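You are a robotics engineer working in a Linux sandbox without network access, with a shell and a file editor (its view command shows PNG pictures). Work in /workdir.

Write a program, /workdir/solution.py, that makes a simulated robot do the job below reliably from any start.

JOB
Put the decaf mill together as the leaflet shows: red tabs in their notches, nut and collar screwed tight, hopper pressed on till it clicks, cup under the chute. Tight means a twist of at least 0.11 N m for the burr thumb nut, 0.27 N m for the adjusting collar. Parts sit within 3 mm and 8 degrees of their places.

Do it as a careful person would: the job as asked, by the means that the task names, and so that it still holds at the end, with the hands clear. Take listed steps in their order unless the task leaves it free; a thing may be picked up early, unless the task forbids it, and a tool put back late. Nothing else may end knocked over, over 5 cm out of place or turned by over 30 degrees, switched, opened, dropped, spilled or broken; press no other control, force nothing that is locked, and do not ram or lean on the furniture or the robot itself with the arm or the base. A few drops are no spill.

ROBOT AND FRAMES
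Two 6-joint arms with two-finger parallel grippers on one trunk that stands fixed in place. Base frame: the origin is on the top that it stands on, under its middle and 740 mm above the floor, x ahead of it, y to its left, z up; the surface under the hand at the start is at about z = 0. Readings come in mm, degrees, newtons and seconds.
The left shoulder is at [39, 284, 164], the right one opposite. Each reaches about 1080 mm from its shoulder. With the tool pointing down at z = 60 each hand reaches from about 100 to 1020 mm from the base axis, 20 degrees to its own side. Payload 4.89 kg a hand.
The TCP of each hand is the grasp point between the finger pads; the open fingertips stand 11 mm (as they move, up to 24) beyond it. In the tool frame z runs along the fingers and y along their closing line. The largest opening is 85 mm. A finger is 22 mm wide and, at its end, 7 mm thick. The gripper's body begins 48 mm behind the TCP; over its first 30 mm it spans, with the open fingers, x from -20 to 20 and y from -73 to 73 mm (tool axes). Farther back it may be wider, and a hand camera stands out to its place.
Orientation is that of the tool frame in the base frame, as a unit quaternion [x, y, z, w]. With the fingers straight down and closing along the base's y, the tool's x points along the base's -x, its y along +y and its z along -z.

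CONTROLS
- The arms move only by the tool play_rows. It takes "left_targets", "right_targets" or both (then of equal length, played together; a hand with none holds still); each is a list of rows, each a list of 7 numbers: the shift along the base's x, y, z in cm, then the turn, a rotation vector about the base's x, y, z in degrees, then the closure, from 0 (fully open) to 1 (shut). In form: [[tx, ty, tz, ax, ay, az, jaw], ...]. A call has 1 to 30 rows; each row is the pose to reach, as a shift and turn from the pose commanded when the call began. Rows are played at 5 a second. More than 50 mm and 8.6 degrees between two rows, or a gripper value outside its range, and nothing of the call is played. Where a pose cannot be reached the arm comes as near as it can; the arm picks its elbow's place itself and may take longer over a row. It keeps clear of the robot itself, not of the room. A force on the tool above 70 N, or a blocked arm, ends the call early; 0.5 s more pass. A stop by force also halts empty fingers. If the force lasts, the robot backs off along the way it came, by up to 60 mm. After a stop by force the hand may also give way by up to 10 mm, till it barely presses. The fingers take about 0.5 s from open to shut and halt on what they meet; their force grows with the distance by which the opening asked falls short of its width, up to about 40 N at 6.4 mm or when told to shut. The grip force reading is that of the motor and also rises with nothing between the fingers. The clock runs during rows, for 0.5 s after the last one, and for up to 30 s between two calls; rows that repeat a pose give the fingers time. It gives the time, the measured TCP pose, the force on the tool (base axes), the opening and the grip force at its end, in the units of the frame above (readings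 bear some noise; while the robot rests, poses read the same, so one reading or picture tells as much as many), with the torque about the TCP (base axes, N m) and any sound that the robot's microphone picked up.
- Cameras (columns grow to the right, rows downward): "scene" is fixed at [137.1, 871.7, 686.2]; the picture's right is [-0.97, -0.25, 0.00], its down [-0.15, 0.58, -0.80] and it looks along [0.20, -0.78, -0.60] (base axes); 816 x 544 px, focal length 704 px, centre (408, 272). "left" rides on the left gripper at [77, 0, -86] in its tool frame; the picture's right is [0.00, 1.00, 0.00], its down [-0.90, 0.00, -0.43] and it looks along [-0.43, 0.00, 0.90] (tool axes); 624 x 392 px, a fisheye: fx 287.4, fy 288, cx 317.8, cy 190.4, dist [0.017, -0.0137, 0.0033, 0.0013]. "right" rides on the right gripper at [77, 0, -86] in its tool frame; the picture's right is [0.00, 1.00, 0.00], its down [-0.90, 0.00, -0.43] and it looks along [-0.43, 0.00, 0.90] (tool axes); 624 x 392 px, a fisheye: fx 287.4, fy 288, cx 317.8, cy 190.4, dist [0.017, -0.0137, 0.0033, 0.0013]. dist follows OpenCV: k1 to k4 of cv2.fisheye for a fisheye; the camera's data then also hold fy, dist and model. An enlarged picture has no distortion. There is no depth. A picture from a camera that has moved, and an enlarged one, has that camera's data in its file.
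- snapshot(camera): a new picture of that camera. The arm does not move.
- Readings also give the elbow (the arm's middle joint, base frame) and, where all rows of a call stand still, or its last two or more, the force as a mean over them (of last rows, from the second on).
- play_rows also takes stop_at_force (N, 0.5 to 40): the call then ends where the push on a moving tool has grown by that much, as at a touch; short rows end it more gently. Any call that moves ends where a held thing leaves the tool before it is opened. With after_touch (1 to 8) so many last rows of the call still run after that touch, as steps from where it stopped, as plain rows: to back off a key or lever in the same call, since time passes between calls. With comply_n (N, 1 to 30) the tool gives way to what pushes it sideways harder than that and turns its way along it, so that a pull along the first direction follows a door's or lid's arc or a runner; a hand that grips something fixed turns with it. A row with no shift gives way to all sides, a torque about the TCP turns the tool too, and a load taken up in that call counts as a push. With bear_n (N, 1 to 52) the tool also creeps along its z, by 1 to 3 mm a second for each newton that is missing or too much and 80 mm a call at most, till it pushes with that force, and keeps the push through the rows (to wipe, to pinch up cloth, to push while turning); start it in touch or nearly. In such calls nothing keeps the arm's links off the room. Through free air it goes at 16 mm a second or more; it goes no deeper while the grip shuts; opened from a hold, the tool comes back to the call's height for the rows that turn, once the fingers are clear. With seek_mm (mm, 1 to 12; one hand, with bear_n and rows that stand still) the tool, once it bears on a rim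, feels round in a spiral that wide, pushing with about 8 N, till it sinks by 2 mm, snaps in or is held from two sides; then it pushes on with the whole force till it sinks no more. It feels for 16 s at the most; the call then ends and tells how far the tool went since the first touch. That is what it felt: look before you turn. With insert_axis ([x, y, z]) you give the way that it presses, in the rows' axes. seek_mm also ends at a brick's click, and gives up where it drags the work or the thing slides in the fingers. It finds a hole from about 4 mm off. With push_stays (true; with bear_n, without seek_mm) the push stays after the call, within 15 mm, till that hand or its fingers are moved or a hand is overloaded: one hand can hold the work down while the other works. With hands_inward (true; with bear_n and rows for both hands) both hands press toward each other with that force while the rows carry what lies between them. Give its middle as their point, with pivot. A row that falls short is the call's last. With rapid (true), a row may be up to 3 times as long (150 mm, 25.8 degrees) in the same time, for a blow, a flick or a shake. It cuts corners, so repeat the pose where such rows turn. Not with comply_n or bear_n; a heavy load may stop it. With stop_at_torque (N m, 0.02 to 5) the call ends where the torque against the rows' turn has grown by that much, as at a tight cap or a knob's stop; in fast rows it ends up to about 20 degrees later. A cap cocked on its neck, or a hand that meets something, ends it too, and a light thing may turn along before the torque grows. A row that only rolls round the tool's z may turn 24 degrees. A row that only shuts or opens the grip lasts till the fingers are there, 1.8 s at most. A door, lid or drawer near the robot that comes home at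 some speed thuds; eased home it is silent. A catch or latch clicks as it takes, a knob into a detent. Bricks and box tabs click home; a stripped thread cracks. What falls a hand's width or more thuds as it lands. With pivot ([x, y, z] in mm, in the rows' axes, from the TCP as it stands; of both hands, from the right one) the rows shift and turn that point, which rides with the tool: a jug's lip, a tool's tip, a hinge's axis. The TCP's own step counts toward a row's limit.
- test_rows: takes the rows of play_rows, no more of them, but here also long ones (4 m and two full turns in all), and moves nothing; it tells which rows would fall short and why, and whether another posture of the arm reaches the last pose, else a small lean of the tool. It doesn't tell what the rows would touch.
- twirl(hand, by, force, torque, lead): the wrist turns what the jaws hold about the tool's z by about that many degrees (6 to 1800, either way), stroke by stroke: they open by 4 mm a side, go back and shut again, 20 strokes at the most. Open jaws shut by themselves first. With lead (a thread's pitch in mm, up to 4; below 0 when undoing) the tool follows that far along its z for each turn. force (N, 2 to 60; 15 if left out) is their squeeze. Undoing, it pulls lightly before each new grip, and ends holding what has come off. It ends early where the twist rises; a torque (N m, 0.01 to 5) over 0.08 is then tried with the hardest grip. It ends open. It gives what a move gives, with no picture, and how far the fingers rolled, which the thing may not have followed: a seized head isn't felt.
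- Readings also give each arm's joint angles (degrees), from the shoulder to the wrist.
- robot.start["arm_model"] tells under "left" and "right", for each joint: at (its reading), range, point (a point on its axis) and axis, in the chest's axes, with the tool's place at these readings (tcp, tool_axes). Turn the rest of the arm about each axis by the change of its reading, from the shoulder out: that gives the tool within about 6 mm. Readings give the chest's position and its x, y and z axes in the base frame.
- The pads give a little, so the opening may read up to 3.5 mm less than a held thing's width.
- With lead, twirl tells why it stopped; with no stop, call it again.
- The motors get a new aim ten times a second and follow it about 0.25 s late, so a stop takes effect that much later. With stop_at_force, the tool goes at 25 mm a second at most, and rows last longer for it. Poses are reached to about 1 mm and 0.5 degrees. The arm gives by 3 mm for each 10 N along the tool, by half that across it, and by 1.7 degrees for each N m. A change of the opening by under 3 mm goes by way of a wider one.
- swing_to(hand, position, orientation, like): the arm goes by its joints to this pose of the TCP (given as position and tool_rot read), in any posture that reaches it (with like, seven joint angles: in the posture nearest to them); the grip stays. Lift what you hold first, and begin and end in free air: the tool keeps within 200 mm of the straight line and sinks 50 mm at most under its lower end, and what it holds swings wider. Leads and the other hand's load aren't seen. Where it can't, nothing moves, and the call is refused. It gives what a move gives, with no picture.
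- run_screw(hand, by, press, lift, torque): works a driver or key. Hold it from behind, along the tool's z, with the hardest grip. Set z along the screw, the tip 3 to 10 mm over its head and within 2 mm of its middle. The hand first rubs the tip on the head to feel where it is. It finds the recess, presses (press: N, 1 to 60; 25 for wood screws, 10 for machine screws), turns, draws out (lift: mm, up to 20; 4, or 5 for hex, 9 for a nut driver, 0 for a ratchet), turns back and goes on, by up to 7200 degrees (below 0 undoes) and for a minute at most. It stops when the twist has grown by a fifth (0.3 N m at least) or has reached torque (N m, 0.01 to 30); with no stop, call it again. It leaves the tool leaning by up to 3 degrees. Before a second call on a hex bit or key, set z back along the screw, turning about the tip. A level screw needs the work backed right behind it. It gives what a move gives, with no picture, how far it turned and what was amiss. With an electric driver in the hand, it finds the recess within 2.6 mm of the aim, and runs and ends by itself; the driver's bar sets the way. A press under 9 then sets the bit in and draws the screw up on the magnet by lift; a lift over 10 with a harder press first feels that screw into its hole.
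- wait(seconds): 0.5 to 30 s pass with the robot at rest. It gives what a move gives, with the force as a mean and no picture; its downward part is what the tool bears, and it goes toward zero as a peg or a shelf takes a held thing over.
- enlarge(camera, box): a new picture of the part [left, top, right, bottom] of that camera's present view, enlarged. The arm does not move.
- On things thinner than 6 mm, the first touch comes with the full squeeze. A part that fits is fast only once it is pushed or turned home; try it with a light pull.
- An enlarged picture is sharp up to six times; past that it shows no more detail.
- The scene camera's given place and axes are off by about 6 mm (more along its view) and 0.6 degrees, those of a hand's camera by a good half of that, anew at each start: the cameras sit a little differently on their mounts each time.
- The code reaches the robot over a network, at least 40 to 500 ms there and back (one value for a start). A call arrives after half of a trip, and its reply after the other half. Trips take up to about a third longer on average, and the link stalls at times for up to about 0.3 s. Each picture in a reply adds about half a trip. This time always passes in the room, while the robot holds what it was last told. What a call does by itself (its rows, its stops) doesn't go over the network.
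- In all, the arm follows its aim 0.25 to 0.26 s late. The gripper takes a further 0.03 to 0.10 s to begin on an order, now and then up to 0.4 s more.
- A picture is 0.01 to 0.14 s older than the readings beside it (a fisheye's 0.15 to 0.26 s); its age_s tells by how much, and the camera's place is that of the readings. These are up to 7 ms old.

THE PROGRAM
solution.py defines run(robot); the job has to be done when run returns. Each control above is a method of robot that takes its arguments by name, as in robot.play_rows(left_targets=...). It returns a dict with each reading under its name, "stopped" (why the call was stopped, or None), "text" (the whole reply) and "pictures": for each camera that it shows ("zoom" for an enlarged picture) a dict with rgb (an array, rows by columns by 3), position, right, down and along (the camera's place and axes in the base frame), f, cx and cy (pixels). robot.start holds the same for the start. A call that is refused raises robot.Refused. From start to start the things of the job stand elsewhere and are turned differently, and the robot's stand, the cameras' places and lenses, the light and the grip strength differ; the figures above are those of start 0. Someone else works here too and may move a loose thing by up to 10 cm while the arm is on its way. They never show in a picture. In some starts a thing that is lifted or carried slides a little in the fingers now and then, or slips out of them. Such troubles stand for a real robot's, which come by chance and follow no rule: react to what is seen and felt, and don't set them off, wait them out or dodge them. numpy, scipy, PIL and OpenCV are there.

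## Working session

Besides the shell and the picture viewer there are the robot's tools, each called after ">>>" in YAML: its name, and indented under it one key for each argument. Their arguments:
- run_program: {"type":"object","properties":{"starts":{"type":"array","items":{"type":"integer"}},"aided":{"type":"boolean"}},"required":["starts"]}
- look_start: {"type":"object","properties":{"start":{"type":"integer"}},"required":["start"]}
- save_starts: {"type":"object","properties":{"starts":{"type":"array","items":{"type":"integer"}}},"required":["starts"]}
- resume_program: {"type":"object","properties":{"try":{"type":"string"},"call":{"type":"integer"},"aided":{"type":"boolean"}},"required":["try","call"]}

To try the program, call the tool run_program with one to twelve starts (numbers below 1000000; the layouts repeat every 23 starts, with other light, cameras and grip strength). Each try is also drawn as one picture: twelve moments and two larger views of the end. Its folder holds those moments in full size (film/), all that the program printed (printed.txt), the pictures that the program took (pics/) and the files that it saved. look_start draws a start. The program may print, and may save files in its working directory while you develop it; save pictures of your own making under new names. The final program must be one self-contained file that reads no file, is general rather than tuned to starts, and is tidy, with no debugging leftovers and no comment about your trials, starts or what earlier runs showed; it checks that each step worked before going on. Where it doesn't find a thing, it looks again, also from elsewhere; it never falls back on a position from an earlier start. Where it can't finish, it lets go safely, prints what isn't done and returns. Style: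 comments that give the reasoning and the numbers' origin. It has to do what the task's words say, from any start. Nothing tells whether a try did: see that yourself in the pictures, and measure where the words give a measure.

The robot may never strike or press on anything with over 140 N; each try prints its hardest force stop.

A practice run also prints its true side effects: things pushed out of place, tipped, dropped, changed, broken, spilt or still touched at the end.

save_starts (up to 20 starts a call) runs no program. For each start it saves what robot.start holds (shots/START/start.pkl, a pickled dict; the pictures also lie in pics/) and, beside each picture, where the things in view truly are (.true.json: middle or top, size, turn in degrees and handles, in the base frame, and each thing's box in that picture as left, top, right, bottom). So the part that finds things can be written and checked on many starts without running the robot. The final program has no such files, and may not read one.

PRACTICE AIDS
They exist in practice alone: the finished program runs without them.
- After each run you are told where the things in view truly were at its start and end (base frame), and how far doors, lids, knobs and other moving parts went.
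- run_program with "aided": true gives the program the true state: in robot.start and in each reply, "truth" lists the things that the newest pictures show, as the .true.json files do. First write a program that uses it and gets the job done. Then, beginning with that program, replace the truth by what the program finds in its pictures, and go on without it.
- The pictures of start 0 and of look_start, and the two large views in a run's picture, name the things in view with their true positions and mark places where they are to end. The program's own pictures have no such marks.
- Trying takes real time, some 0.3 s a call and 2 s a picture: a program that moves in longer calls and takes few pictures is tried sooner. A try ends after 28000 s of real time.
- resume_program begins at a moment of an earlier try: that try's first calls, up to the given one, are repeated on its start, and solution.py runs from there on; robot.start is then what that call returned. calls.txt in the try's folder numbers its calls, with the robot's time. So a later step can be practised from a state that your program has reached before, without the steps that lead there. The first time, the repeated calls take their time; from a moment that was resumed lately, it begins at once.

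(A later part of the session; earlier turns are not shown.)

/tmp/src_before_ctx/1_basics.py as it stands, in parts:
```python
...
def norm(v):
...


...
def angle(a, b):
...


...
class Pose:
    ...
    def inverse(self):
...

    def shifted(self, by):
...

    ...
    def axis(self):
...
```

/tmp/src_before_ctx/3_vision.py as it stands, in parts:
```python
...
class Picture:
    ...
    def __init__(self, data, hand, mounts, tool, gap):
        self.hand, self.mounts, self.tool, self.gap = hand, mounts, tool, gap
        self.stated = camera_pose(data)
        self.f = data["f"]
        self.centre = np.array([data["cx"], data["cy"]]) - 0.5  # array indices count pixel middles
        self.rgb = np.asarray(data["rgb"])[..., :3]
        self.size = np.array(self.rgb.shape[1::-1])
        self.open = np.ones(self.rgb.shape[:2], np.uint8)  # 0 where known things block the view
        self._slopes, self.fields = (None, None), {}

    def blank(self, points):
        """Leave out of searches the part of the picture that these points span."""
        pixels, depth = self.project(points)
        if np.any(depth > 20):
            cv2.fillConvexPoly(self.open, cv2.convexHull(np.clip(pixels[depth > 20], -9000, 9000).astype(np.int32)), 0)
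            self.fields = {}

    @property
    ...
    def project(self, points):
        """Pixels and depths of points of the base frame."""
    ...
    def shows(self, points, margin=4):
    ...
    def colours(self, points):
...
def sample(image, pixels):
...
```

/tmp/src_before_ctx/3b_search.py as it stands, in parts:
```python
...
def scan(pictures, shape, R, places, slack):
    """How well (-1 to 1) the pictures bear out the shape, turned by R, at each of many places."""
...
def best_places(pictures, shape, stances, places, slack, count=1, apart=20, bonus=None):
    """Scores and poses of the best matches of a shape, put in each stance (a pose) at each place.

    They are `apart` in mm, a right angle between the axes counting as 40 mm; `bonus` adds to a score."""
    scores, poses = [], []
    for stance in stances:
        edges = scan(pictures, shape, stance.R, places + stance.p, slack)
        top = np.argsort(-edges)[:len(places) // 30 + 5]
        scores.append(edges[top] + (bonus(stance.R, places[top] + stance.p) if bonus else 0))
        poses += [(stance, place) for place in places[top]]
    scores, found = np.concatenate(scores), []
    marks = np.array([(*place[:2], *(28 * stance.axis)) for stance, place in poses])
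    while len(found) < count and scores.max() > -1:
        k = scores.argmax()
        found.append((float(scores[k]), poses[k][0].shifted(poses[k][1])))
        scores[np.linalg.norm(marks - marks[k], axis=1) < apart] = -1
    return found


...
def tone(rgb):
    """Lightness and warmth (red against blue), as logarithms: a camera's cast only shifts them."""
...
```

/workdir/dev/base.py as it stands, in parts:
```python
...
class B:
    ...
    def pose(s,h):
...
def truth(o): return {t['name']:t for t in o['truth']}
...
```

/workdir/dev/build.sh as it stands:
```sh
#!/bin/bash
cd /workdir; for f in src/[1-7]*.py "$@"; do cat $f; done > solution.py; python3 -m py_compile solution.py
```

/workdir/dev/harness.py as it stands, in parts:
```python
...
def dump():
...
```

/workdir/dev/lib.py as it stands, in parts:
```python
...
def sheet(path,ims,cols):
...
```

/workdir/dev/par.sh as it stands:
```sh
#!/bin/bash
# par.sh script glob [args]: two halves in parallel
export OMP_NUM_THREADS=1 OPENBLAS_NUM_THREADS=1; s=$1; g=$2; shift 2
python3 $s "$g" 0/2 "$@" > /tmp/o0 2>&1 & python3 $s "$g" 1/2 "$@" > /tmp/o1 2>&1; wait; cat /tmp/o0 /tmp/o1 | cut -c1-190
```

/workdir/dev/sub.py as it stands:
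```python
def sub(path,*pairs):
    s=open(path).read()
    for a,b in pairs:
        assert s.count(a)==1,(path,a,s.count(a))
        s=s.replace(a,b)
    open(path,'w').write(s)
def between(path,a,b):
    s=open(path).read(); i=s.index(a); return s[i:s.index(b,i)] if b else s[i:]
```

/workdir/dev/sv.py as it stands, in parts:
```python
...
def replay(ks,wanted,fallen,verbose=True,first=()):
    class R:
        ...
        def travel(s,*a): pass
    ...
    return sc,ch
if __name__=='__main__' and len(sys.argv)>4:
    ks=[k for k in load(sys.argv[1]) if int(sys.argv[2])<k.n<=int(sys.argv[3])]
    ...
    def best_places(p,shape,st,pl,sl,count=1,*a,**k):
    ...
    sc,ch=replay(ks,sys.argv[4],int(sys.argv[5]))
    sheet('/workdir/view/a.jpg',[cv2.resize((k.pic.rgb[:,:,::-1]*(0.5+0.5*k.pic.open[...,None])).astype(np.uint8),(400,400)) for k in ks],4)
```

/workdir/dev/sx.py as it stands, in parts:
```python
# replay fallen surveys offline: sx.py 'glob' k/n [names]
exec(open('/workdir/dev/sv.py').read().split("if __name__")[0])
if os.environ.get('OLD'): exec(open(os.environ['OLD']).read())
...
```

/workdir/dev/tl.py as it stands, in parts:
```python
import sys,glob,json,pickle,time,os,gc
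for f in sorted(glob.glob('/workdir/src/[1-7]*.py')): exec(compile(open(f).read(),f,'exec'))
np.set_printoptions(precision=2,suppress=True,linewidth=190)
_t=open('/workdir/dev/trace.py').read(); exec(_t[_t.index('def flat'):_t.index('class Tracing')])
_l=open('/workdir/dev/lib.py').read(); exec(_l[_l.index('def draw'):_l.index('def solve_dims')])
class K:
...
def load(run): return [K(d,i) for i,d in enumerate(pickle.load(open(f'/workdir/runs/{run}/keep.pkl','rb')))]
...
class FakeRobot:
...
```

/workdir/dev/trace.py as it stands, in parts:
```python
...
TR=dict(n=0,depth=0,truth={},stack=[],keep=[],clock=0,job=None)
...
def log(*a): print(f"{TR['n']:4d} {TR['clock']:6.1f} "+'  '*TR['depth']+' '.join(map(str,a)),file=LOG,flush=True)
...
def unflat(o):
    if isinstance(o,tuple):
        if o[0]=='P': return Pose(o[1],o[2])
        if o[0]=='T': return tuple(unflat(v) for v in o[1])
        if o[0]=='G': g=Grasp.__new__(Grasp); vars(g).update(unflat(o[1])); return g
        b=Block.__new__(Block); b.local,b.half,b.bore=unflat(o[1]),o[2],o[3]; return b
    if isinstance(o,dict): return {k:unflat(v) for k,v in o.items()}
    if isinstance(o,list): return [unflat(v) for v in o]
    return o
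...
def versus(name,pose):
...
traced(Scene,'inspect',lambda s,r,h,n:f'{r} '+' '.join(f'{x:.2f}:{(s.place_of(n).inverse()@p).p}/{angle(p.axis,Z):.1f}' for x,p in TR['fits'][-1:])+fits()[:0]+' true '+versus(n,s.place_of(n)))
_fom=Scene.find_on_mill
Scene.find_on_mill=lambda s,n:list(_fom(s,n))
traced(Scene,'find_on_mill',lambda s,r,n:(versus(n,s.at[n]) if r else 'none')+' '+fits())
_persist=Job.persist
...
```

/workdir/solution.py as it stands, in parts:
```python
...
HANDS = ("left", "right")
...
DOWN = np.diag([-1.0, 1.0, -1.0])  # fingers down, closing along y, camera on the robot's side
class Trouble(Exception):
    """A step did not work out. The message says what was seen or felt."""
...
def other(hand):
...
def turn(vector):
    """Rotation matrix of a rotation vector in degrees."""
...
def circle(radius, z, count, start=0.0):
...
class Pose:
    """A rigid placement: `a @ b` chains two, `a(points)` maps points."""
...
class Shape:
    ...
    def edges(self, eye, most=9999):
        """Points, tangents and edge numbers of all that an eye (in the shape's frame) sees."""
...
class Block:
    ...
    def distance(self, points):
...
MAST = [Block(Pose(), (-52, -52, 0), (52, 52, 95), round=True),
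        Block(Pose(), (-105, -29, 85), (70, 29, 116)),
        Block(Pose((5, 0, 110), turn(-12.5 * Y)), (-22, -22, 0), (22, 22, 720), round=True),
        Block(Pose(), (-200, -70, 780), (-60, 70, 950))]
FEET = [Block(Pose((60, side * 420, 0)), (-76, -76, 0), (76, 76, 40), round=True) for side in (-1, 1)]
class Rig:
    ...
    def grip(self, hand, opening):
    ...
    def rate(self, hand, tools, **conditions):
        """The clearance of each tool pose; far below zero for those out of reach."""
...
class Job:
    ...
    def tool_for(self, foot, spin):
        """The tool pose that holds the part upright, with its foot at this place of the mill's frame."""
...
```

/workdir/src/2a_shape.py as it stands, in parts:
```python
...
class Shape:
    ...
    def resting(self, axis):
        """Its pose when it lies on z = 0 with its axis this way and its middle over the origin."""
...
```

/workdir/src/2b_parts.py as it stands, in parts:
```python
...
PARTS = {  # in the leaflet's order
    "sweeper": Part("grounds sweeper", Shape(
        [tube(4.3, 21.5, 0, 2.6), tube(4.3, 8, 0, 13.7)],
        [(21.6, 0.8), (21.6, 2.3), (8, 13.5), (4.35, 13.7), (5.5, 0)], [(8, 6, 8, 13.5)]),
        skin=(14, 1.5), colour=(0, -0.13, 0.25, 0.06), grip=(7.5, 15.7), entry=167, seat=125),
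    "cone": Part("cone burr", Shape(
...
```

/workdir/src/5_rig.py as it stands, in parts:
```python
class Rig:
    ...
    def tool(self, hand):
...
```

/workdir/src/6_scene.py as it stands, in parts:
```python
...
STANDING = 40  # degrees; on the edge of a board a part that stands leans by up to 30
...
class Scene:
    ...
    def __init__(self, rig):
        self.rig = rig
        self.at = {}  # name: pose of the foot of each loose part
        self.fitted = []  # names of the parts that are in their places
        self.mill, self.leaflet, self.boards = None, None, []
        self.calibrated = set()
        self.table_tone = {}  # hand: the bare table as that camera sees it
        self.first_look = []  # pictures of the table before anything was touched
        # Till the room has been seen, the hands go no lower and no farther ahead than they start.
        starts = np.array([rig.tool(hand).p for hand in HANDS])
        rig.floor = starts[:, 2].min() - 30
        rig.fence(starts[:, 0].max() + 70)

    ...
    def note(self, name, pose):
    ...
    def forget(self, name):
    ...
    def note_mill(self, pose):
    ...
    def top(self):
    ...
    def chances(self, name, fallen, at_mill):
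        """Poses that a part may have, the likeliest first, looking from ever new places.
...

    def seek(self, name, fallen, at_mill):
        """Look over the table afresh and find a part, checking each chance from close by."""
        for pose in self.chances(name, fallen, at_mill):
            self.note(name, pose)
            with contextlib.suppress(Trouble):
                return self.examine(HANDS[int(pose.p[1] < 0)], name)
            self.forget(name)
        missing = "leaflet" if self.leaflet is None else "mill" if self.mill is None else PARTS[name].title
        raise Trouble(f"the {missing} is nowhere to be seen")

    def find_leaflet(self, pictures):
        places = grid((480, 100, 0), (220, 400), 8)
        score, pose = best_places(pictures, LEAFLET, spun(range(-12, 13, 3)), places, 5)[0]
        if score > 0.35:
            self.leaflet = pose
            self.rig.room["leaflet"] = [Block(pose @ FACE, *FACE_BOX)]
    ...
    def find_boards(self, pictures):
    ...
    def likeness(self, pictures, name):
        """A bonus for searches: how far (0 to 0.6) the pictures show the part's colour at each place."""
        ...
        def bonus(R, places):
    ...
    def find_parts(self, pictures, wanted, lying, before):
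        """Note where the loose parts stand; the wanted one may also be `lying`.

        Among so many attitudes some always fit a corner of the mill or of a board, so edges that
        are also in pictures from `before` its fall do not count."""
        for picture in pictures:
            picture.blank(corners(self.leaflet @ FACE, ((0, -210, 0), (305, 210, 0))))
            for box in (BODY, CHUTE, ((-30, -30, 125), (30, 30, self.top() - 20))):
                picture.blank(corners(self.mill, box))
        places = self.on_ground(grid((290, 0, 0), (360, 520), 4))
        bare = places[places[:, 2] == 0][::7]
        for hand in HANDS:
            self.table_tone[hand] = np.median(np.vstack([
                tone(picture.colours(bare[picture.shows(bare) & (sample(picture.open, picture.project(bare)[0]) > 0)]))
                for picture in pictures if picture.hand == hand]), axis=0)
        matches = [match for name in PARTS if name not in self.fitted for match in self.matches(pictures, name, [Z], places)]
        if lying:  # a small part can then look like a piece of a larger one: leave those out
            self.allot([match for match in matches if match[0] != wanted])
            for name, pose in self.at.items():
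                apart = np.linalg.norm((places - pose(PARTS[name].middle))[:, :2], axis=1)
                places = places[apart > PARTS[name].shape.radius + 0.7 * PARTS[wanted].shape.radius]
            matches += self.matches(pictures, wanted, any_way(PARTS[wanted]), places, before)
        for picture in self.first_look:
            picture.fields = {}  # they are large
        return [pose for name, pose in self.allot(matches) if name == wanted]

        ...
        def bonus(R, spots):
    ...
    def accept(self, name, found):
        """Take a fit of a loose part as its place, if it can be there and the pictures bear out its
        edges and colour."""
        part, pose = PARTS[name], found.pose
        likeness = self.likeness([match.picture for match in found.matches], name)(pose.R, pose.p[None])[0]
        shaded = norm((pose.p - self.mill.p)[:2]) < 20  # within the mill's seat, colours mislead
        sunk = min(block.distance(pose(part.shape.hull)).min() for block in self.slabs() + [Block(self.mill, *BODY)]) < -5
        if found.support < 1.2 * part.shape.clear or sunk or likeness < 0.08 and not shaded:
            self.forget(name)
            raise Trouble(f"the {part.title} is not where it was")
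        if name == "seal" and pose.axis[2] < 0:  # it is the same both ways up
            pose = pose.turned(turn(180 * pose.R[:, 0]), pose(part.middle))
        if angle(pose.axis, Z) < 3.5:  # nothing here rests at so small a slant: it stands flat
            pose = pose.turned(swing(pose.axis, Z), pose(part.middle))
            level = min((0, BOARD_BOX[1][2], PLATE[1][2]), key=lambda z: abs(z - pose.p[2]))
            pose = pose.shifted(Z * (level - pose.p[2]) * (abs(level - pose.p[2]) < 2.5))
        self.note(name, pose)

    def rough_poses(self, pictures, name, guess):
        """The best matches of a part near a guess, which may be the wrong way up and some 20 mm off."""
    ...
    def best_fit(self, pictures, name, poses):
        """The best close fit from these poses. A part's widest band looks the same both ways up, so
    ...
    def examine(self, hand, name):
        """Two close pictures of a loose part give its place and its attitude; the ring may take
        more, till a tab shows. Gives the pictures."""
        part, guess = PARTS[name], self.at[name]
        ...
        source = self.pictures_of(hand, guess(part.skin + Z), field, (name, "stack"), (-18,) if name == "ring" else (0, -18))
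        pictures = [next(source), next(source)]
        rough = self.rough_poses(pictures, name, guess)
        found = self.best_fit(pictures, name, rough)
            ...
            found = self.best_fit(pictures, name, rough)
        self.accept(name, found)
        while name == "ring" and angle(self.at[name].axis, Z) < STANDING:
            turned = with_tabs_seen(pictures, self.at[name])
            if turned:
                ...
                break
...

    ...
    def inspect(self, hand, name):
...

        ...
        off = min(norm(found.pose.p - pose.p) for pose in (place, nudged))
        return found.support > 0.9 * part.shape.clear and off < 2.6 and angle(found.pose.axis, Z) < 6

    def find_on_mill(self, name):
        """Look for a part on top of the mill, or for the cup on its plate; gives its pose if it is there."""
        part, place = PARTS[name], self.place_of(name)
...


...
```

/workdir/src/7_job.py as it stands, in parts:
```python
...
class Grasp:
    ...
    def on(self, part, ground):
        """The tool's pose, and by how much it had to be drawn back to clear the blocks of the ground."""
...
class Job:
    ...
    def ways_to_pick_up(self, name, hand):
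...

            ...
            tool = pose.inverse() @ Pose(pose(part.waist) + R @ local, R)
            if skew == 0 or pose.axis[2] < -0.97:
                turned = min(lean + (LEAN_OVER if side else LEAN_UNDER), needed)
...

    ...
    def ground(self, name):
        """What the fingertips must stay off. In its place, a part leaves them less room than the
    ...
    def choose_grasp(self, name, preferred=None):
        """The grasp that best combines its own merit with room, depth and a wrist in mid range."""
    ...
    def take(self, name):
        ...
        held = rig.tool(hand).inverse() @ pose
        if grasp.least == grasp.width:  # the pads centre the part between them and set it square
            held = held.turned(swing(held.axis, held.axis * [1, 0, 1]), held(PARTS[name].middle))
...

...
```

```bash
cd /workdir; cat > /tmp/e4.py <<'E'
exec(open('/workdir/dev/sub.py').read())
S='/workdir/src/'
sub(S+'7_job.py',
("if skew == 0 or pose.axis[2] < -0.97:","if skew == 0 or pose.axis[2] < -0.97 and abs(R[:, 1] @ pose.axis) < 0.06:"),
("if grasp.least == grasp.width:  # the pads centre","if abs(held.axis[1]) < 0.3:  # the pads centre"))
s=open('/workdir/dev/trace.py').read()
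s=s.replace("unflat(o[1]),o[2],o[3]; return b","unflat(o[1]),o[2],(-np.inf if o[3] is True else None if o[3] is False else o[3]); return b")
open('/workdir/dev/trace.py','w').write(s)
E
python3 /tmp/e4.py; cat > /tmp/g2.py <<'E'
exec(open('/workdir/dev/tl.py').read())
import re
def job_at(run,call):
    cps=sorted(glob.glob(f'/workdir/runs/{run}/cp_*.pkl'),key=lambda f:int(re.search(r'(\d+)\.pkl',f).group(1)))
    d=unflat(pickle.load(open(cps[-1],'rb'))) if cps else None
    return d
for run,lo,hi,name in (('030_start72',328,600,'cone'),('030_start73',225,420,'cup'),('030_start83',282,528,'cone'),('030_start71',0,999,'nut'),('030_start69',0,999,'nut'),('030_start74',0,999,'nut'),('030_start89',0,999,'nut'),('030_start87',0,999,'nut'),('030_start83',0,999,'nut')):
    ks=load(run); sv=[k for k in ks if 'survey' in k.why and 'calibrate' not in k.why][:8]
    ex=[k for k in ks if lo<k.n<hi and k.part==name and k.why.endswith('examine') and name in k.at and norm(k.at[name](PARTS[name].middle)-k.truth[name]['centre'])<3 and (name!='nut' or k.truth[name]['centre'][2]>100)]
    if not ex: continue
    k=ex[-1]; job=Job(FakeRobot()); sc=job.scene; sc.find_leaflet([q.pic for q in sv]); sc.find_boards([q.pic for q in sv]); sc.note_mill(k.mill); job.rig.floor=95
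    for n,p in k.at.items(): sc.note(n,p)
    t0=time.time()
    try:
        g=job.choose_grasp(name); tool,back=g.on(sc.at[name],job.ground(name)); print(run,name,k.truth[name]['centre'],k.truth[name]['tilt'],g.hand,'merit %.1f width %.0f least %.0f back %.1f lean %.0f'%(g.merit,g.width,g.least,back,angle(tool.axis,-Z)),'closing vs axis %.0f'%angle(tool.R[:,1],sc.at[name].axis),'%.1fs'%(time.time()-t0), 'in mill frame',sc.mill.inverse()(tool.p),sc.mill.R.T@tool.R[:,1])
    except Trouble as e: print(run,name,k.truth[name]['centre'],e,'%.1fs'%(time.time()-t0))
    del ks; gc.collect()
E
time python3 /tmp/g2.py
```

```text
030_start72 cone [206.0, -195.0, 13.0] 102 right merit -44.6 width 30 least 18 back 4.0 lean 15 closing vs axis 105 4.0s in mill frame [142.03 157.68  34.57] [ 0.25 -0.97 -0.  ]
030_start73 cup [108.0, -41.0, 27.0] 90 right merit -38.5 width 55 least 54 back 0.0 lean 15 closing vs axis 0 0.9s in mill frame [-388.96   21.12   38.07] [-0.94 -0.33  0.  ]
030_start83 cone [300.0, 101.0, 12.0] 120 left merit -43.5 width 28 least 18 back 0.5 lean 0 closing vs axis 33 3.1s in mill frame [104.94 -87.15  32.78] [-0.1 -1.  -0. ]
030_start71 nut [344.0, -20.0, 132.0] 0 left merit -0.4 width 18 least 18 back 0.0 lean 0 closing vs axis 90 0.9s in mill frame [ 35.86 -18.23 152.64] [-0.48 -0.88  0.  ]
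030_start89 nut [341.0, -43.0, 132.0] 0 right merit 0.8 width 18 least 18 back 0.0 lean 0 closing vs axis 90 1.6s in mill frame [ 27.64  47.94 153.38] [ 0.52 -0.85  0.  ]
real	0m38.339s
user	0m36.726s
sys	0m0.921s
```

```bash
cd /workdir; mkdir -p /tmp/reg; (dev/par.sh dev/ex.py 'find_on_mill_030*' > /tmp/reg/find.txt; dev/par.sh dev/ex.py 'examine_030*' > /tmp/reg/ex.txt) ; cat /tmp/reg/find.txt /tmp/reg/ex.txt | sed 's/_030_start/ /'
```

```text
Still running in the background as job /tmp/bash_jobs.1000/02367922fd4f (pid 10014).
```

```bash
cat /tmp/reg/find.txt /tmp/reg/ex.txt | sed 's/_030_start/ /; s/  */ /g'
```

```text
find_on_mill 69_622 sweeper reject-there guess err [0. 0. 0.] tilt 55 z 158.0 err [ 5.5 -3.4 -9.5] dt 18 sup 0.37 like 0.22 11.1s
find_on_mill 72_380 cone ok-absent-WRONG guess err [0. 0. 0.] tilt 102 z 13.0 err [ 97.2 118.5 160.3] dt -36 sup 0.56 like 0.38 10.4s
find_on_mill 73_511 collar reject-there guess err [0. 0. 0.] tilt 45 z 152.0 err [2. 0.3 2.7] dt -6 sup 0.38 like 0.25 9.9s
find_on_mill 83_329 cone ok-absent-WRONG guess err [0. 0. 0.] tilt 120 z 12.0 err [ 85.6 -88.5 122. ] dt -20 sup 0.44 like 0.35 10.3s
find_on_mill 89_423 cone reject-there guess err [0. 0. 0.] tilt 0 z 134.0 err [-19.8 -32.3 1. ] dt 75 sup 0.44 like 0.49 10.8s
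{'reject-absent': 15, 'reject-there': 3, 'ok-absent-WRONG': 2, 'ok-there': 9}
find_on_mill 74_658 lid reject-there guess err [0. 0. 0.] tilt 45 z 159.0 err [-18. -1.7 -18.2] dt -25 sup 0.27 like 0.33 17.4s
find_on_mill 83_169 sweeper ok-absent-WRONG guess err [0. 0. 0.] tilt 0 z 7.0 err [204.8 91.7 156.4] dt 118 sup 0.55 like 0.26 10.8s
find_on_mill 83_275 cone ok-absent-WRONG guess err [0. 0. 0.] tilt 120 z 12.0 err [ 72.9 -99.9 125.6] dt -46 sup 0.44 like 0.38 10.2s
{'ok-there': 11, 'reject-absent': 16, 'reject-there': 1, 'ok-absent-WRONG': 2}
examine 69_434 cone more-absent guess err [-183. -35. 8.] tilt 0 z 9.0 err [0. 0. 0.] dt 0 6.1s
examine 72_220 collar reject-there guess err [ 4. 1. -0.] tilt 91 z 30.0 err [ 0.2 -0.6 -1.3] dt -4 sup 0.34 like 0.21 9.1s
examine 72_362 cone more-absent guess err [ 34. 675. -0.] tilt 102 z 13.0 err [0. 0. 0.] dt 0 3.7s
examine 74_589 lid more-absent guess err [ -34. -53. -131.] tilt 45 z 159.0 err [0. 0. 0.] dt 0 6.2s
examine 80_122 hopper more-absent guess err [-71. 112. 5.] tilt 70 z 36.0 err [0. 0. 0.] dt 0 13.4s
examine 80_135 hopper ok-absent guess err [ 30. -19. 13.] tilt 70 z 36.0 err [ 0.1 -0.4 -0.5] dt 0 sup 0.37 like 0.44 11.3s
examine 80_278 cone reject-there guess err [-7. 24. 22.] tilt 0 z 9.0 err [-10.7 22.5 11.5] dt 121 sup 0.29 like 0.37 8.5s
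examine 80_293 cone more-absent guess err [-61. 52. 8.] tilt 0 z 9.0 err [0. 0. 0.] dt 0 6.5s
examine 82_286 hopper more-absent guess err [-220. 775. 8.] tilt 69 z 37.0 err [0. 0. 0.] dt 0 12.2s
examine 82_588 collar more-absent guess err [-55. 153. 1.] tilt 91 z 30.0 err [0. 0. 0.] dt 0 5.8s
examine 82_628 collar more-absent guess err [-177. 613. 8.] tilt 91 z 30.0 err [0. 0. 0.] dt 0 7.7s
examine 82_671 collar ok-absent-WRONG guess err [-547. 243. 1.] tilt 91 z 30.0 err [-568.2 240.4 -1.4] dt -4 sup 0.49 like 0.15 6.4s
examine 83_298 cone more-absent guess err [ 154. -219. 9.] tilt 120 z 12.0 err [0. 0. 0.] dt 0 5.2s
examine 83_313 cone more-absent guess err [-30. -71. 3.] tilt 120 z 12.0 err [0. 0. 0.] dt 0 5.2s
examine 87_518 cone more-absent guess err [246. -10. 3.] tilt 120 z 12.0 err [0. 0. 0.] dt 0 8.6s
examine 87_536 cone more-absent guess err [218. 54. 3.] tilt 120 z 12.0 err [0. 0. 0.] dt 0 5.4s
examine 87_571 cone more-absent guess err [236. 88. 19.] tilt 120 z 12.0 err [0. 0. 0.] dt 0 6.9s
examine 87_585 cone more-absent guess err [180. 70. 1.] tilt 120 z 12.0 err [0. 0. 0.] dt 0 5.6s
examine 87_652 cone more-absent guess err [291. 37. 125.] tilt 120 z 12.0 err [0. 0. 0.] dt 0 6.4s
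{'ok-there': 94, 'more-absent': 15, 'reject-absent': 26, 'reject-there': 2, 'ok-absent': 1, 'ok-absent-WRONG': 1}
examine 69_665 sweeper more-absent guess err [ 234. 130. -140.] tilt 55 z 158.0 err [0. 0. 0.] dt 0 3.6s
examine 71_245 hopper more-absent guess err [-103. -78. 3.] tilt 69 z 37.0 err [0. 0. 0.] dt 0 6.7s
examine 72_353 cone more-there guess err [4. 3. 2.] tilt 102 z 13.0 err [0. 0. 0.] dt 0 6.5s
examine 72_368 cone more-absent guess err [ 20. 205. 2.] tilt 102 z 13.0 err [0. 0. 0.] dt 0 7.9s
examine 72_416 cone more-absent guess err [ 74. 113. 18.] tilt 102 z 13.0 err [0. 0. 0.] dt 0 4.3s
examine 73_505 collar more-absent guess err [ 117. 185. -129.] tilt 45 z 152.0 err [0. 0. 0.] dt 0 5.2s
examine 74_598 lid more-absent guess err [ -35. 56. -118.] tilt 45 z 159.0 err [0. 0. 0.] dt 0 4.6s
examine 74_604 lid more-absent guess err [ -29. -57. -118.] tilt 45 z 159.0 err [0. 0. 0.] dt 0 4.3s
examine 78_477 hopper ok-absent-WRONG guess err [34. 52. -0.] tilt 180 z 44.0 err [46.2 97.2 38.9] dt -40 sup 0.27 like 0.09 10.0s
examine 80_116 hopper more-absent guess err [-99. 4. 4.] tilt 70 z 36.0 err [0. 0. 0.] dt 0 12.3s
examine 80_162 hopper ok-absent guess err [ 25. -48. -1.] tilt 69 z 37.0 err [ 0.2 0.3 -0.1] dt 0 sup 0.53 like 0.32 11.6s
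examine 82_329 hopper more-absent guess err [-110. 259. -1.] tilt 69 z 37.0 err [0. 0. 0.] dt 0 11.2s
examine 82_406 lid ok-there-WRONG guess err [ 0. 1. -1.] tilt 0 z 22.0 err [-0.3 -0.2 -2.7] dt 0 sup 0.73 like 0.43 9.4s
examine 82_665 collar more-absent guess err [-169. 419. 8.] tilt 91 z 30.0 err [0. 0. 0.] dt 0 6.4s
examine 87_529 cone more-absent guess err [188. 16. 5.] tilt 120 z 12.0 err [0. 0. 0.] dt 0 5.3s
examine 87_565 cone more-absent guess err [248. -16. 13.] tilt 120 z 12.0 err [0. 0. 0.] dt 0 6.1s
examine 87_638 cone more-absent guess err [192. -14. 1.] tilt 120 z 12.0 err [0. 0. 0.] dt 0 5.4s
{'ok-there': 100, 'reject-absent': 25, 'more-absent': 13, 'more-there': 1, 'ok-absent-WRONG': 1, 'ok-absent': 1, 'ok-there-WRONG': 1}
```

```bash
cd /workdir; cat > /tmp/e5.py <<'E'
exec(open('/workdir/dev/sub.py').read())
S='/workdir/src/'
sub(S+'6_scene.py',
(between(S+'6_scene.py','        pictures = [next(source), next(source)]\n        rough = self.rough_poses','        self.accept(name, found)\n        while name == "ring"'),
'''        pictures = [next(source)]
        for _ in range(3):  # a chance likeness does not last from other sides, and a true one grows
            pictures.append(next(source))
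            found = self.best_fit(pictures, name, self.rough_poses(pictures, name, guess))
            if not 0.9 < found.support / part.shape.clear < 1.4:
                break
'''),
("(abs(level - pose.p[2]) < 2.5))","(abs(level - pose.p[2]) < 3))"),
('''        with contextlib.suppress(Trouble):
            self.accept(name, found)
            yield self.at[name]
''','''        return [found.pose] if found.support > part.shape.clear else []
'''),
('"""Look for a part on top of the mill, or for the cup on its plate; gives its pose if it is there."""',
 '"""Look for a part on top of the mill, or for the cup on its plate; gives the poses that it may have."""'),
(between(S+'6_scene.py','    def seek(self','        missing = "leaflet"'),
'''    def seek(self, name, fallen, at_mill):
        """Look over the table afresh and find a part, checking each chance from close by.

        Where two finds in a row have led to nothing, something else may look like it: that
        place is passed over for once."""
        doubted = len(self.finds) > 1 and norm(self.finds[-1] - self.finds[-2]) < 8
        passed, self.finds = (self.finds[-1:], []) if doubted else ([], self.finds)
        for pose in self.chances(name, fallen, at_mill):
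            self.note(name, pose)
            with contextlib.suppress(Trouble):
                self.examine(HANDS[int(pose.p[1] < 0)], name)
                if all(norm(self.at[name].p - place) > 8 for place in passed):
                    return self.finds.append(self.at[name].p)
            self.forget(name)
'''),
("""        self.first_look = []  # pictures""","""        self.finds = []  # the places where searches ended
        self.first_look = []  # pictures"""))
s=open('/workdir/dev/trace.py').read()
s=s.replace("""_fom=Scene.find_on_mill
Scene.find_on_mill=lambda s,n:list(_fom(s,n))
""","").replace("(versus(n,s.at[n]) if r else 'none')","(versus(n,r[0]) if r else 'none')")
open('/workdir/dev/trace.py','w').write(s)
open('/workdir/src/0_header.py','w').write('''"""Puts the decaf mill together in the leaflet's order: grounds sweeper, cone burr, thumb nut, ring
burr, collar, seal, hopper, lid and cup.

The hand cameras find all things by their edges. Those are known, so two pictures place a part
to half a millimetre, once the cameras' mounts have been measured on the mill itself. The rest
is by touch and ear: how deep a part sinks, the twist of a thread, the hopper's click.

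Lengths are in mm, angles in degrees, forces in newtons.
"""

''')
open('/workdir/dev/build.sh','w').write('''#!/bin/bash
cd /workdir; python3 - "$@" <<'P'
import glob,sys
fs=sorted(glob.glob('src/[0-7]*.py'))+sys.argv[1:]; t=[open(f).read().strip('\\n') for f in fs]
open('solution.py','w').write(t[0]+'\\n\\n'+'\\n\\n\\n'.join(t[1:]).replace('\\n\\n\\n\\n','\\n\\n\\n')+'\\n')
P
python3 -m py_compile solution.py
''')
open('/workdir/dev/drop2.py','w').write('''
# practice: the whole job, with some parts let fall on purpose after the lift
_lift=Job.lift; DROPS={}
def lift(self):
    _lift(self); rig,scene,hand=self.rig,self.scene,self.hand; name=rig.held[hand][0]
    if not DROPS:
        rng=DROPS['rng']=np.random.default_rng(int(abs(rig.tool(other(hand)).p[0])*10+abs(rig.tool(hand).p[1])*1000))
        DROPS['todo']=set(map(str,rng.choice(list(PARTS),3,False,np.array([2,3,1,2,2,1,3,2,2])/18)))
    if name not in DROPS['todo'] or TR['clock']>1900 or angle((rig.tool(hand)@rig.held[hand][1]).axis,Z)>STANDING: return
    DROPS['todo'].discard(name); rng=DROPS['rng']; near=rng.random()<.6
    for _ in range(300):
        if near:
            off=circle(rng.uniform(12,65),scene.top()+39,1,rng.uniform(0,7))[0]; goal=self.tool_for(off,rng.uniform(0,360)); mode=f'mill {off}'
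        else:
            spot=np.array([rng.uniform(180,450),rng.uniform(-250,250),0]); tilt=rng.uniform(30,100)
            if min(b.distance(spot+5*Z) for b in MAST+FEET+sum(rig.room.values(),[]))<45: continue
            goal=Pose(spot+Z*rng.uniform(170,210),turn(rng.uniform(0,360)*Z)@turn(tilt*Y*rng.choice([-1,1]))@DOWN); mode=f'tilt {tilt:.0f} at {spot}'
        if rig.rate(hand,[goal],partner=False)[0]>16: break
    else: return
    rig.travel(hand,goal); log('##### DROP',name,mode); rig.grip(hand,85)
    raise Trouble('dropped on purpose')
Job.lift=lift
_take=Job.take
def take(self,name):
    t=TR['truth'].get(name); log('##### lies',name,t and (t['centre'],t['tilt']),'seen tilt %.0f'%angle(self.scene.at[name].axis,Z)); return _take(self,name)
Job.take=take
''')
E
python3 /tmp/e5.py; dev/build.sh dev/trace.py dev/drop2.py; python3 -m pyflakes solution.py 2>/dev/null | head; sed -n '/def seek/,/def find_leaflet/p' src/6_scene.py; python3 dev/ex.py 'examine_030_start72_220' 0/1;  python3 - <<'E'
exec(open('/workdir/dev/tl.py').read())
import tracemalloc,resource
exec(open('/workdir/dev/sv.py').read().split("if __name__")[0].split('\n',2)[2])
def pics(f): return [K(d,0) for d in pickle.load(open(f,'rb'))['pics'][:8]]
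sc,_=replay(pics('/workdir/dev/ex/survey_030_start82_0.pkl'),'sweeper',False,False); print(resource.getrusage(0).ru_maxrss/1e3)
t=time.time(); sc,ch=replay(pics('/workdir/dev/ex/survey_030_start82_87.pkl'),'cup',True,False,sc.first_look); print(resource.getrusage(0).ru_maxrss/1e3,time.time()-t,[p.p for p in ch])
E
```

```text
    def seek(self, name, fallen, at_mill):
        """Look over the table afresh and find a part, checking each chance from close by.

        Where two finds in a row have led to nothing, something else may look like it: that
        place is passed over for once."""
        doubted = len(self.finds) > 1 and norm(self.finds[-1] - self.finds[-2]) < 8
        passed, self.finds = (self.finds[-1:], []) if doubted else ([], self.finds)
        for pose in self.chances(name, fallen, at_mill):
            self.note(name, pose)
            with contextlib.suppress(Trouble):
                self.examine(HANDS[int(pose.p[1] < 0)], name)
                if all(norm(self.at[name].p - place) > 8 for place in passed):
                    return self.finds.append(self.at[name].p)
            self.forget(name)
        missing = "leaflet" if self.leaflet is None else "mill" if self.mill is None else PARTS[name].title
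        raise Trouble(f"the {missing} is nowhere to be seen")

    def find_leaflet(self, pictures):
{'ok-there': 1}
210.888
325.72 92.30314087867737 [array([107.95, -57.31,  20.68]), array([ 390., -100.,    0.])]
```

```bash
cd /workdir; cat > /tmp/e6.py <<'E'
exec(open('/workdir/dev/sub.py').read())
S='/workdir/src/'
sub(S+'6_scene.py',("                    return self.finds.append(self.at[name].p)\n","                    self.finds.append(self.at[name].p)\n                    return\n"))
sub(S+'3b_search.py',(between(S+'3b_search.py','    scores, poses = [], []','    return found'),
'''    stances, scores, spots, found = list(stances), [], [], []
    for stance in stances:
        edges = scan(pictures, shape, stance.R, places + stance.p, slack)
        top = np.argsort(-edges)[:len(places) // 30 + 5]
        scores.append(edges[top] + (bonus(stance.R, places[top] + stance.p) if bonus else 0))
        spots.append(places[top])
    scores, spots, axes = np.array(scores), np.array(spots), np.array([[28 * stance.axis] for stance in stances])
    while len(found) < count and scores.max() > -9:
        row, k = np.unravel_index(scores.argmax(), scores.shape)
        found.append((float(scores[row, k]), stances[row].shifted(spots[row, k])))
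        scores[np.hypot(np.linalg.norm((spots - spots[row, k])[..., :2], axis=-1),
                        np.linalg.norm(axes - axes[row], axis=-1)) < apart] = -9
'''))
E
python3 /tmp/e6.py; dev/build.sh dev/trace.py dev/drop2.py; python3 - <<'E'
exec(open('/workdir/dev/tl.py').read())
import tracemalloc,resource
exec(open('/workdir/dev/sv.py').read().split("if __name__")[0].split('\n',2)[2])
def pics(f): return [K(d,0) for d in pickle.load(open(f,'rb'))['pics'][:8]]
t=time.time(); sc,_=replay(pics('/workdir/dev/ex/survey_030_start82_0.pkl'),'sweeper',False,True); print(resource.getrusage(0).ru_maxrss/1e3,time.time()-t)
t=time.time(); sc,ch=replay(pics('/workdir/dev/ex/survey_030_start82_87.pkl'),'cup',True,False,sc.first_look); print(resource.getrusage(0).ru_maxrss/1e3,time.time()-t,[p.p for p in ch])
E
```

```text
seal [169.21   2.     4.62] tilt 10 err [4.  2.  4.1]
lid [ 360. -254.    0.] tilt 0 err [ 4.    1.   -8.75]
collar [297.53 114.    13.19] tilt 10 err [5.   0.   4.86]
sweeper [ 142. -186.    0.] tilt 0 err [ 4.    3.   -0.15]
ring [332.45 322.68   3.89] tilt 10 err [ 1.   -3.    3.42]
cone [434.5 248.   15.5] tilt 30 err [ 6.   -3.    6.29]
cup [180. -96.   0.] tilt 0 err [ 3.   2.  -0.5]
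nut [385.64  32.11   3.21] tilt 20 err [1.   2.   3.07]
hopper [ 554. -312.    0.] tilt 0 err [ 3.    4.   -0.15]
chances [(array([ 142., -186.,    0.]), 0)]
210.932 32.86543822288513
298.736 86.36906552314758 [array([107.95, -57.31,  20.68]), array([ 390., -100.,    0.])]
```

```bash
cd /workdir; cat > /tmp/e7.py <<'E'
exec(open('/workdir/dev/sub.py').read())
S='/workdir/src/'
sub(S+'3_vision.py',
("""        self._slopes, self.fields = (None, None), {}

""",'''        self.shed()

    def shed(self):
        """Drop what has been worked out from it, which takes ten times its own memory."""
        self._slopes, self.fields = (None, None), {}

'''),
("""astype(np.int32)), 0)
            self.fields = {}
""","""astype(np.int32)), 0)
        self.shed()
"""))
sub(S+'6_scene.py',("            picture.fields = {}  # they are large\n","            picture.shed()\n"))
E
python3 /tmp/e7.py; dev/build.sh dev/trace.py dev/drop2.py; python3 - <<'E'
exec(open('/workdir/dev/tl.py').read())
import tracemalloc,resource
exec(open('/workdir/dev/sv.py').read().split("if __name__")[0].split('\n',2)[2])
def pics(f): return [K(d,0) for d in pickle.load(open(f,'rb'))['pics'][:8]]
t=time.time(); sc,_=replay(pics('/workdir/dev/ex/survey_030_start82_0.pkl'),'sweeper',False,False); print(resource.getrusage(0).ru_maxrss/1e3,time.time()-t)
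t=time.time(); sc,ch=replay(pics('/workdir/dev/ex/survey_030_start82_87.pkl'),'cup',True,False,sc.first_look); print(resource.getrusage(0).ru_maxrss/1e3,time.time()-t,[p.p for p in ch])
E
cat > /tmp/s1.py <<'E'
# first surveys of all traced runs: how many parts are found within 12 mm
exec(open('/workdir/dev/sv.py').read().split("if __name__")[0])
i,n=map(int,sys.argv[2].split('/'))
for f in sorted(glob.glob('/workdir/dev/ex/survey_0[23]*_0.pkl'))[i::n]:
    ks=[K(d,0) for d in pickle.load(open(f,'rb'))['pics'][:8]]; sc,_=replay(ks,'sweeper',False,False); T=ks[-1].truth
    e={n:norm((sc.at[n](PARTS[n].middle)-T[n]['centre'])[:2]) if n in sc.at else 999 for n in PARTS if n in T}
    print(os.path.basename(f)[7:-6],'worst %.0f'%max(e.values()),{n:round(x) for n,x in e.items() if x>10},flush=True)
E
time dev/par.sh /tmp/s1.py x
```

```text
207.144 29.26056146621704
219.388 79.5223753452301 [array([107.95, -57.31,  20.68]), array([ 390., -100.,    0.])]
028_start11 worst 5 {}
028_start2 worst 3 {}
029_start52 worst 7 {}
029_start55 worst 6 {}
029_start58 worst 7 {}
029_start62 worst 5 {}
029_start64 worst 6 {}
029_start67 worst 8 {}
030_start71 worst 4 {}
030_start73 worst 5 {}
030_start78 worst 8 {}
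030_start82 worst 7 {}
030_start87 worst 14 {'ring': 14}
028_start13 worst 6 {}
028_start7 worst 283 {'cone': 283}
029_start54 worst 9 {}
029_start56 worst 9 {}
029_start61 worst 5 {}
029_start63 worst 5 {}
029_start65 worst 8 {}
030_start69 worst 180 {'cone': 180}
030_start72 worst 6 {}
030_start74 worst 6 {}
030_start80 worst 5 {}
030_start83 worst 5 {}
030_start89 worst 9 {}
real	6m52.457s
user	12m50.208s
sys	0m10.698s
```

```bash
cd /workdir; cat > /tmp/s2.py <<'E'
exec(open('/workdir/dev/sv.py').read().split("if __name__")[0])
ims=[]
for r in ('028_start7','030_start69'):
    ks=[K(d,0) for d in pickle.load(open(f'/workdir/dev/ex/survey_{r}_0.pkl','rb'))['pics'][:8]]; _al=Scene.allot; S=[]
    def allot(s,m): S[:]=[x for x in m if x[0]=='cone']; return _al(s,m)
    Scene.allot=allot; sc,_=replay(ks,'cone',False,False); Scene.allot=_al; T=ks[-1].truth
    print(r,T['cone']['centre'],T['cone']['tilt'],[(round(s,2),p.p) for _,s,p in S],sc.at['cone'].p)
    for pt in (np.array(T['cone']['centre'],float),sc.at['cone'].p):
        n=0
        for k in ks:
            p=k.pic; u=p.project(pt)[0]
            if np.all((u>10)&(u<p.size-10)) and n<3:
                ims.append(cv2.resize(cv2.getRectSubPix((p.rgb[:,:,::-1]*(0.6+0.4*p.open[...,None])).astype(np.uint8),(140,140),tuple(map(float,u))),(220,220))); n+=1
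        ims+=[ims[0]*0]*(3-n)
sheet('/workdir/view/a.jpg',ims,6)
E
python3 /tmp/s2.py; grep -m3 -A10 "= mill \[" runs/028_start7/log.txt | grep "cone foot" | head -2 | cut -c1-150; grep -m3 -A10 "= mill \[" runs/030_start69/log.txt | grep "cone foot" | head -2| cut -c1-150
```

```text
028_start7 [142.0, 222.0, 9.0] 0 [(0.62, array([262.78, -32.65,   2.6 ])), (0.57, array([346. , 156.5,   7.5])), (0.55, array([294.72,  -7.2 ,   5.13])), (0.59, array([505.84, -38.28,   7.5 ]))] [262.78 -32.65   2.6 ]
030_start69 [475.0, -1.0, 9.0] 0 [(0.59, array([470.,  -2.,   0.])), (0.64, array([252.02,  43.67,   5.13])), (0.57, array([408.28, 305.84,   7.5 ])), (0.67, array([295.84, -40.28,   7.5 ]))] [295.84 -40.28   7.5 ]
                        cone foot [142. 222.   0.] tilt 0.0 err [0. 0. 0.] truetilt 0 age 0 [40.9s]
 139  253.4     = held [-0.1 -0.1 27.6] axis [  -0.8   -1.6 -100. ] | cone foot [375.7  12.3 189.4] tilt 1.0 err [-0.2 -0.8 -0.6] truetilt 1 age 0 sup
                        cone foot [476.  -2.   0.] tilt 0.0 err [ 1. -1.  0.] truetilt 0 age 0
                        cone foot [476.  -2.   0.] tilt 0.0 err [ 1. -1.  0.] truetilt 0 age 0
```

View /workdir/view/a.jpg

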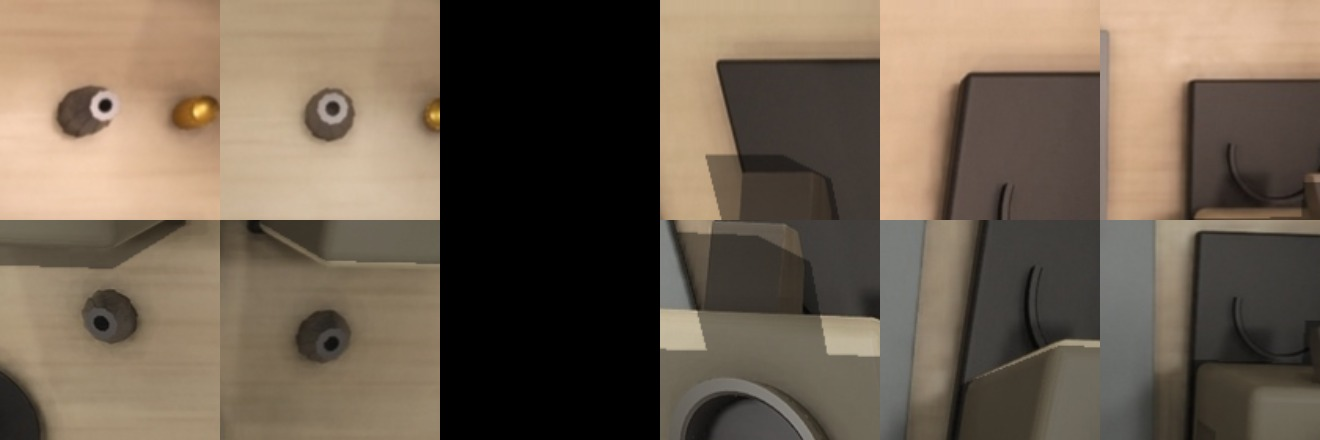

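```bash
cd /workdir; cat > /tmp/s3.py <<'E'
exec(open('/workdir/dev/sv.py').read().split("if __name__")[0])
i,n=map(int,sys.argv[2].split('/')); out=[]
class Done(Exception): pass
for f in sorted(glob.glob('/workdir/dev/ex/survey_0[23]*_0.pkl'))[i::n]:
    ks=[K(d,0) for d in pickle.load(open(f,'rb'))['pics'][:8]]; T=ks[-1].truth
    def matches(s,pictures,name,axes,places,before=()):
        for name,part in PARTS.items():
            if name not in T: continue
            c=np.array(T[name]['centre'],float); lk=s.likeness(pictures,name)
            g=places[np.linalg.norm((places-c)[:,:2],axis=1)<10]
            if not len(g): continue
            sc0,p0=best_places(pictures,part.shape,[part.shape.resting(Z)],g,2.5)[0]; l0=lk(p0.R,p0.p[None])[0]
            tn=[np.median(tone(p.colours(p0(part.skin))),axis=0)-s.table_tone[p.hand] for p in pictures if p.shows(p0(part.skin)).all() and sample(p.open,p.project(p0(part.skin))[0]).all()]
            out.append((name,os.path.basename(f)[7:-6],sc0,l0,np.mean(tn,axis=0) if tn else np.full(2,np.nan),T[name]['tilt']))
        raise Done
    Scene.matches=matches; Scene.find_leaflet=lambda s,p:setattr(s,'leaflet',Pose((900,0,0))) or True
    def fm(s,p,*a):
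        t=T['mill']; R=turn((t['yaw']-90)*Z); s.note_mill(Pose(np.array(t['centre'])-R@[34,0,0],R)); return True
    Scene.find_mill=fm
    try: replay(ks,'sweeper',False,False)
    except Done: pass
pickle.dump(out,open(f'/tmp/s3_{i}.pkl','wb'))
E
time dev/par.sh /tmp/s3.py x; python3 - <<'E'
import pickle,numpy as np
np.set_printoptions(precision=2,suppress=True,linewidth=200)
o=pickle.load(open('/tmp/s3_0.pkl','rb'))+pickle.load(open('/tmp/s3_1.pkl','rb'))
for n in dict.fromkeys(x[0] for x in o):
    r=[x for x in o if x[0]==n]; t=np.array([x[4] for x in r])
    print(n,'edges',np.percentile([x[2] for x in r],[0,10,50]),'like',np.percentile([x[3] for x in r],[0,10,50]),'sum',np.percentile([x[2]+x[3] for x in r],[0,10,50]),'tone',np.nanmean(t,0),np.nanstd(t,0))
for x in o:
    if x[0]=='cone': print(x[1][4:],'%.2f %.2f'%x[2:4],x[4],x[5],end=' | ')
E
```

```text
sweeper edges [0.34 0.36 0.48] like [0.24 0.37 0.42] sum [0.63 0.73 0.9 ] tone [ 0.02 -0.12] [0.08 0.01]
cone edges [0.32 0.34 0.49] like [0.11 0.21 0.32] sum [0.42 0.64 0.81] tone [-0.55 -0.17] [0.16 0.05]
nut edges [0.29 0.37 0.56] like [0.16 0.19 0.29] sum [0.45 0.58 0.83] tone [-0.36  0.5 ] [0.13 0.11]
ring edges [0.51 0.53 0.64] like [0.26 0.28 0.34] sum [0.78 0.84 0.99] tone [-0.97 -0.15] [0.12 0.05]
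collar edges [0.47 0.65 0.72] like [0.15 0.26 0.34] sum [0.74 0.87 1.09] tone [-0.21 -0.13] [0.17 0.05]
seal edges [0.65 0.71 0.77] like [0.07 0.14 0.26] sum [0.71 0.87 1.05] tone [-0.52  0.59] [0.16 0.2 ]
hopper edges [0.35 0.45 0.57] like [0.29 0.33 0.38] sum [0.78 0.79 0.96] tone [-0.58  0.11] [0.06 0.05]
lid edges [0.6  0.62 0.68] like [0.34 0.37 0.42] sum [1.   1.03 1.11] tone [-0.94 -0.18] [0.17 0.01]
cup edges [0.41 0.5  0.64] like [0.27 0.28 0.34] sum [0.74 0.8  0.98] tone [-0.43 -0.09] [0.08 0.06]
start11 0.73 0.37 [-0.54 -0.2 ] 0 | start2 0.54 0.21 [-0.62 -0.08] 0 | start52 0.38 0.32 [-0.55 -0.18] 0 | start55 0.67 0.31 [-0.39 -0.2 ] 0 | start58 0.59 0.32 [-0.53 -0.22] 0 | start62 0.50 0.39 [-0.62 -0.22] 0 | start64 0.59 0.25 [-0.38 -0.21] 0 | start67 0.45 0.35 [-0.69 -0.19] 0 | start71 0.54 0.21 [-0.45 -0.12] 0 | start73 0.43 0.46 [-0.69 -0.2 ] 0 | start78 0.49 0.31 [-0.44 -0.22] 0 | start82 0.41 0.43 [-0.62 -0.16] 0 | start87 0.55 0.31 [-0.58 -0.22] 0 | start13 0.44 0.44 [-0.57 -0.16] 0 | start7 0.32 0.11 [-0.04 -0.11] 0 | start54 0.48 0.21 [-0.57 -0.07] 0 | start56 0.33 0.40 [-0.64 -0.15] 21 | start61 0.39 0.39 [-0.62 -0.18] 0 | start63 0.34 0.38 [-0.61 -0.15] 18 | start65 0.56 0.43 [-0.64 -0.18] 0 | start69 0.34 0.25 [-0.62 -0.06] 0 | start72 0.57 0.24 [-0.76 -0.11] 0 | start74 0.39 0.38 [-0.76 -0.2 ] 29 | start80 0.56 0.31 [-0.71 -0.23] 0 | start83 0.60 0.33 [-0.57 -0.22] 0 | start89 0.35 0.22 [-0.15 -0.13] 0 | 
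real	1m10.350s
user	2m9.424s
sys	0m7.067s
```

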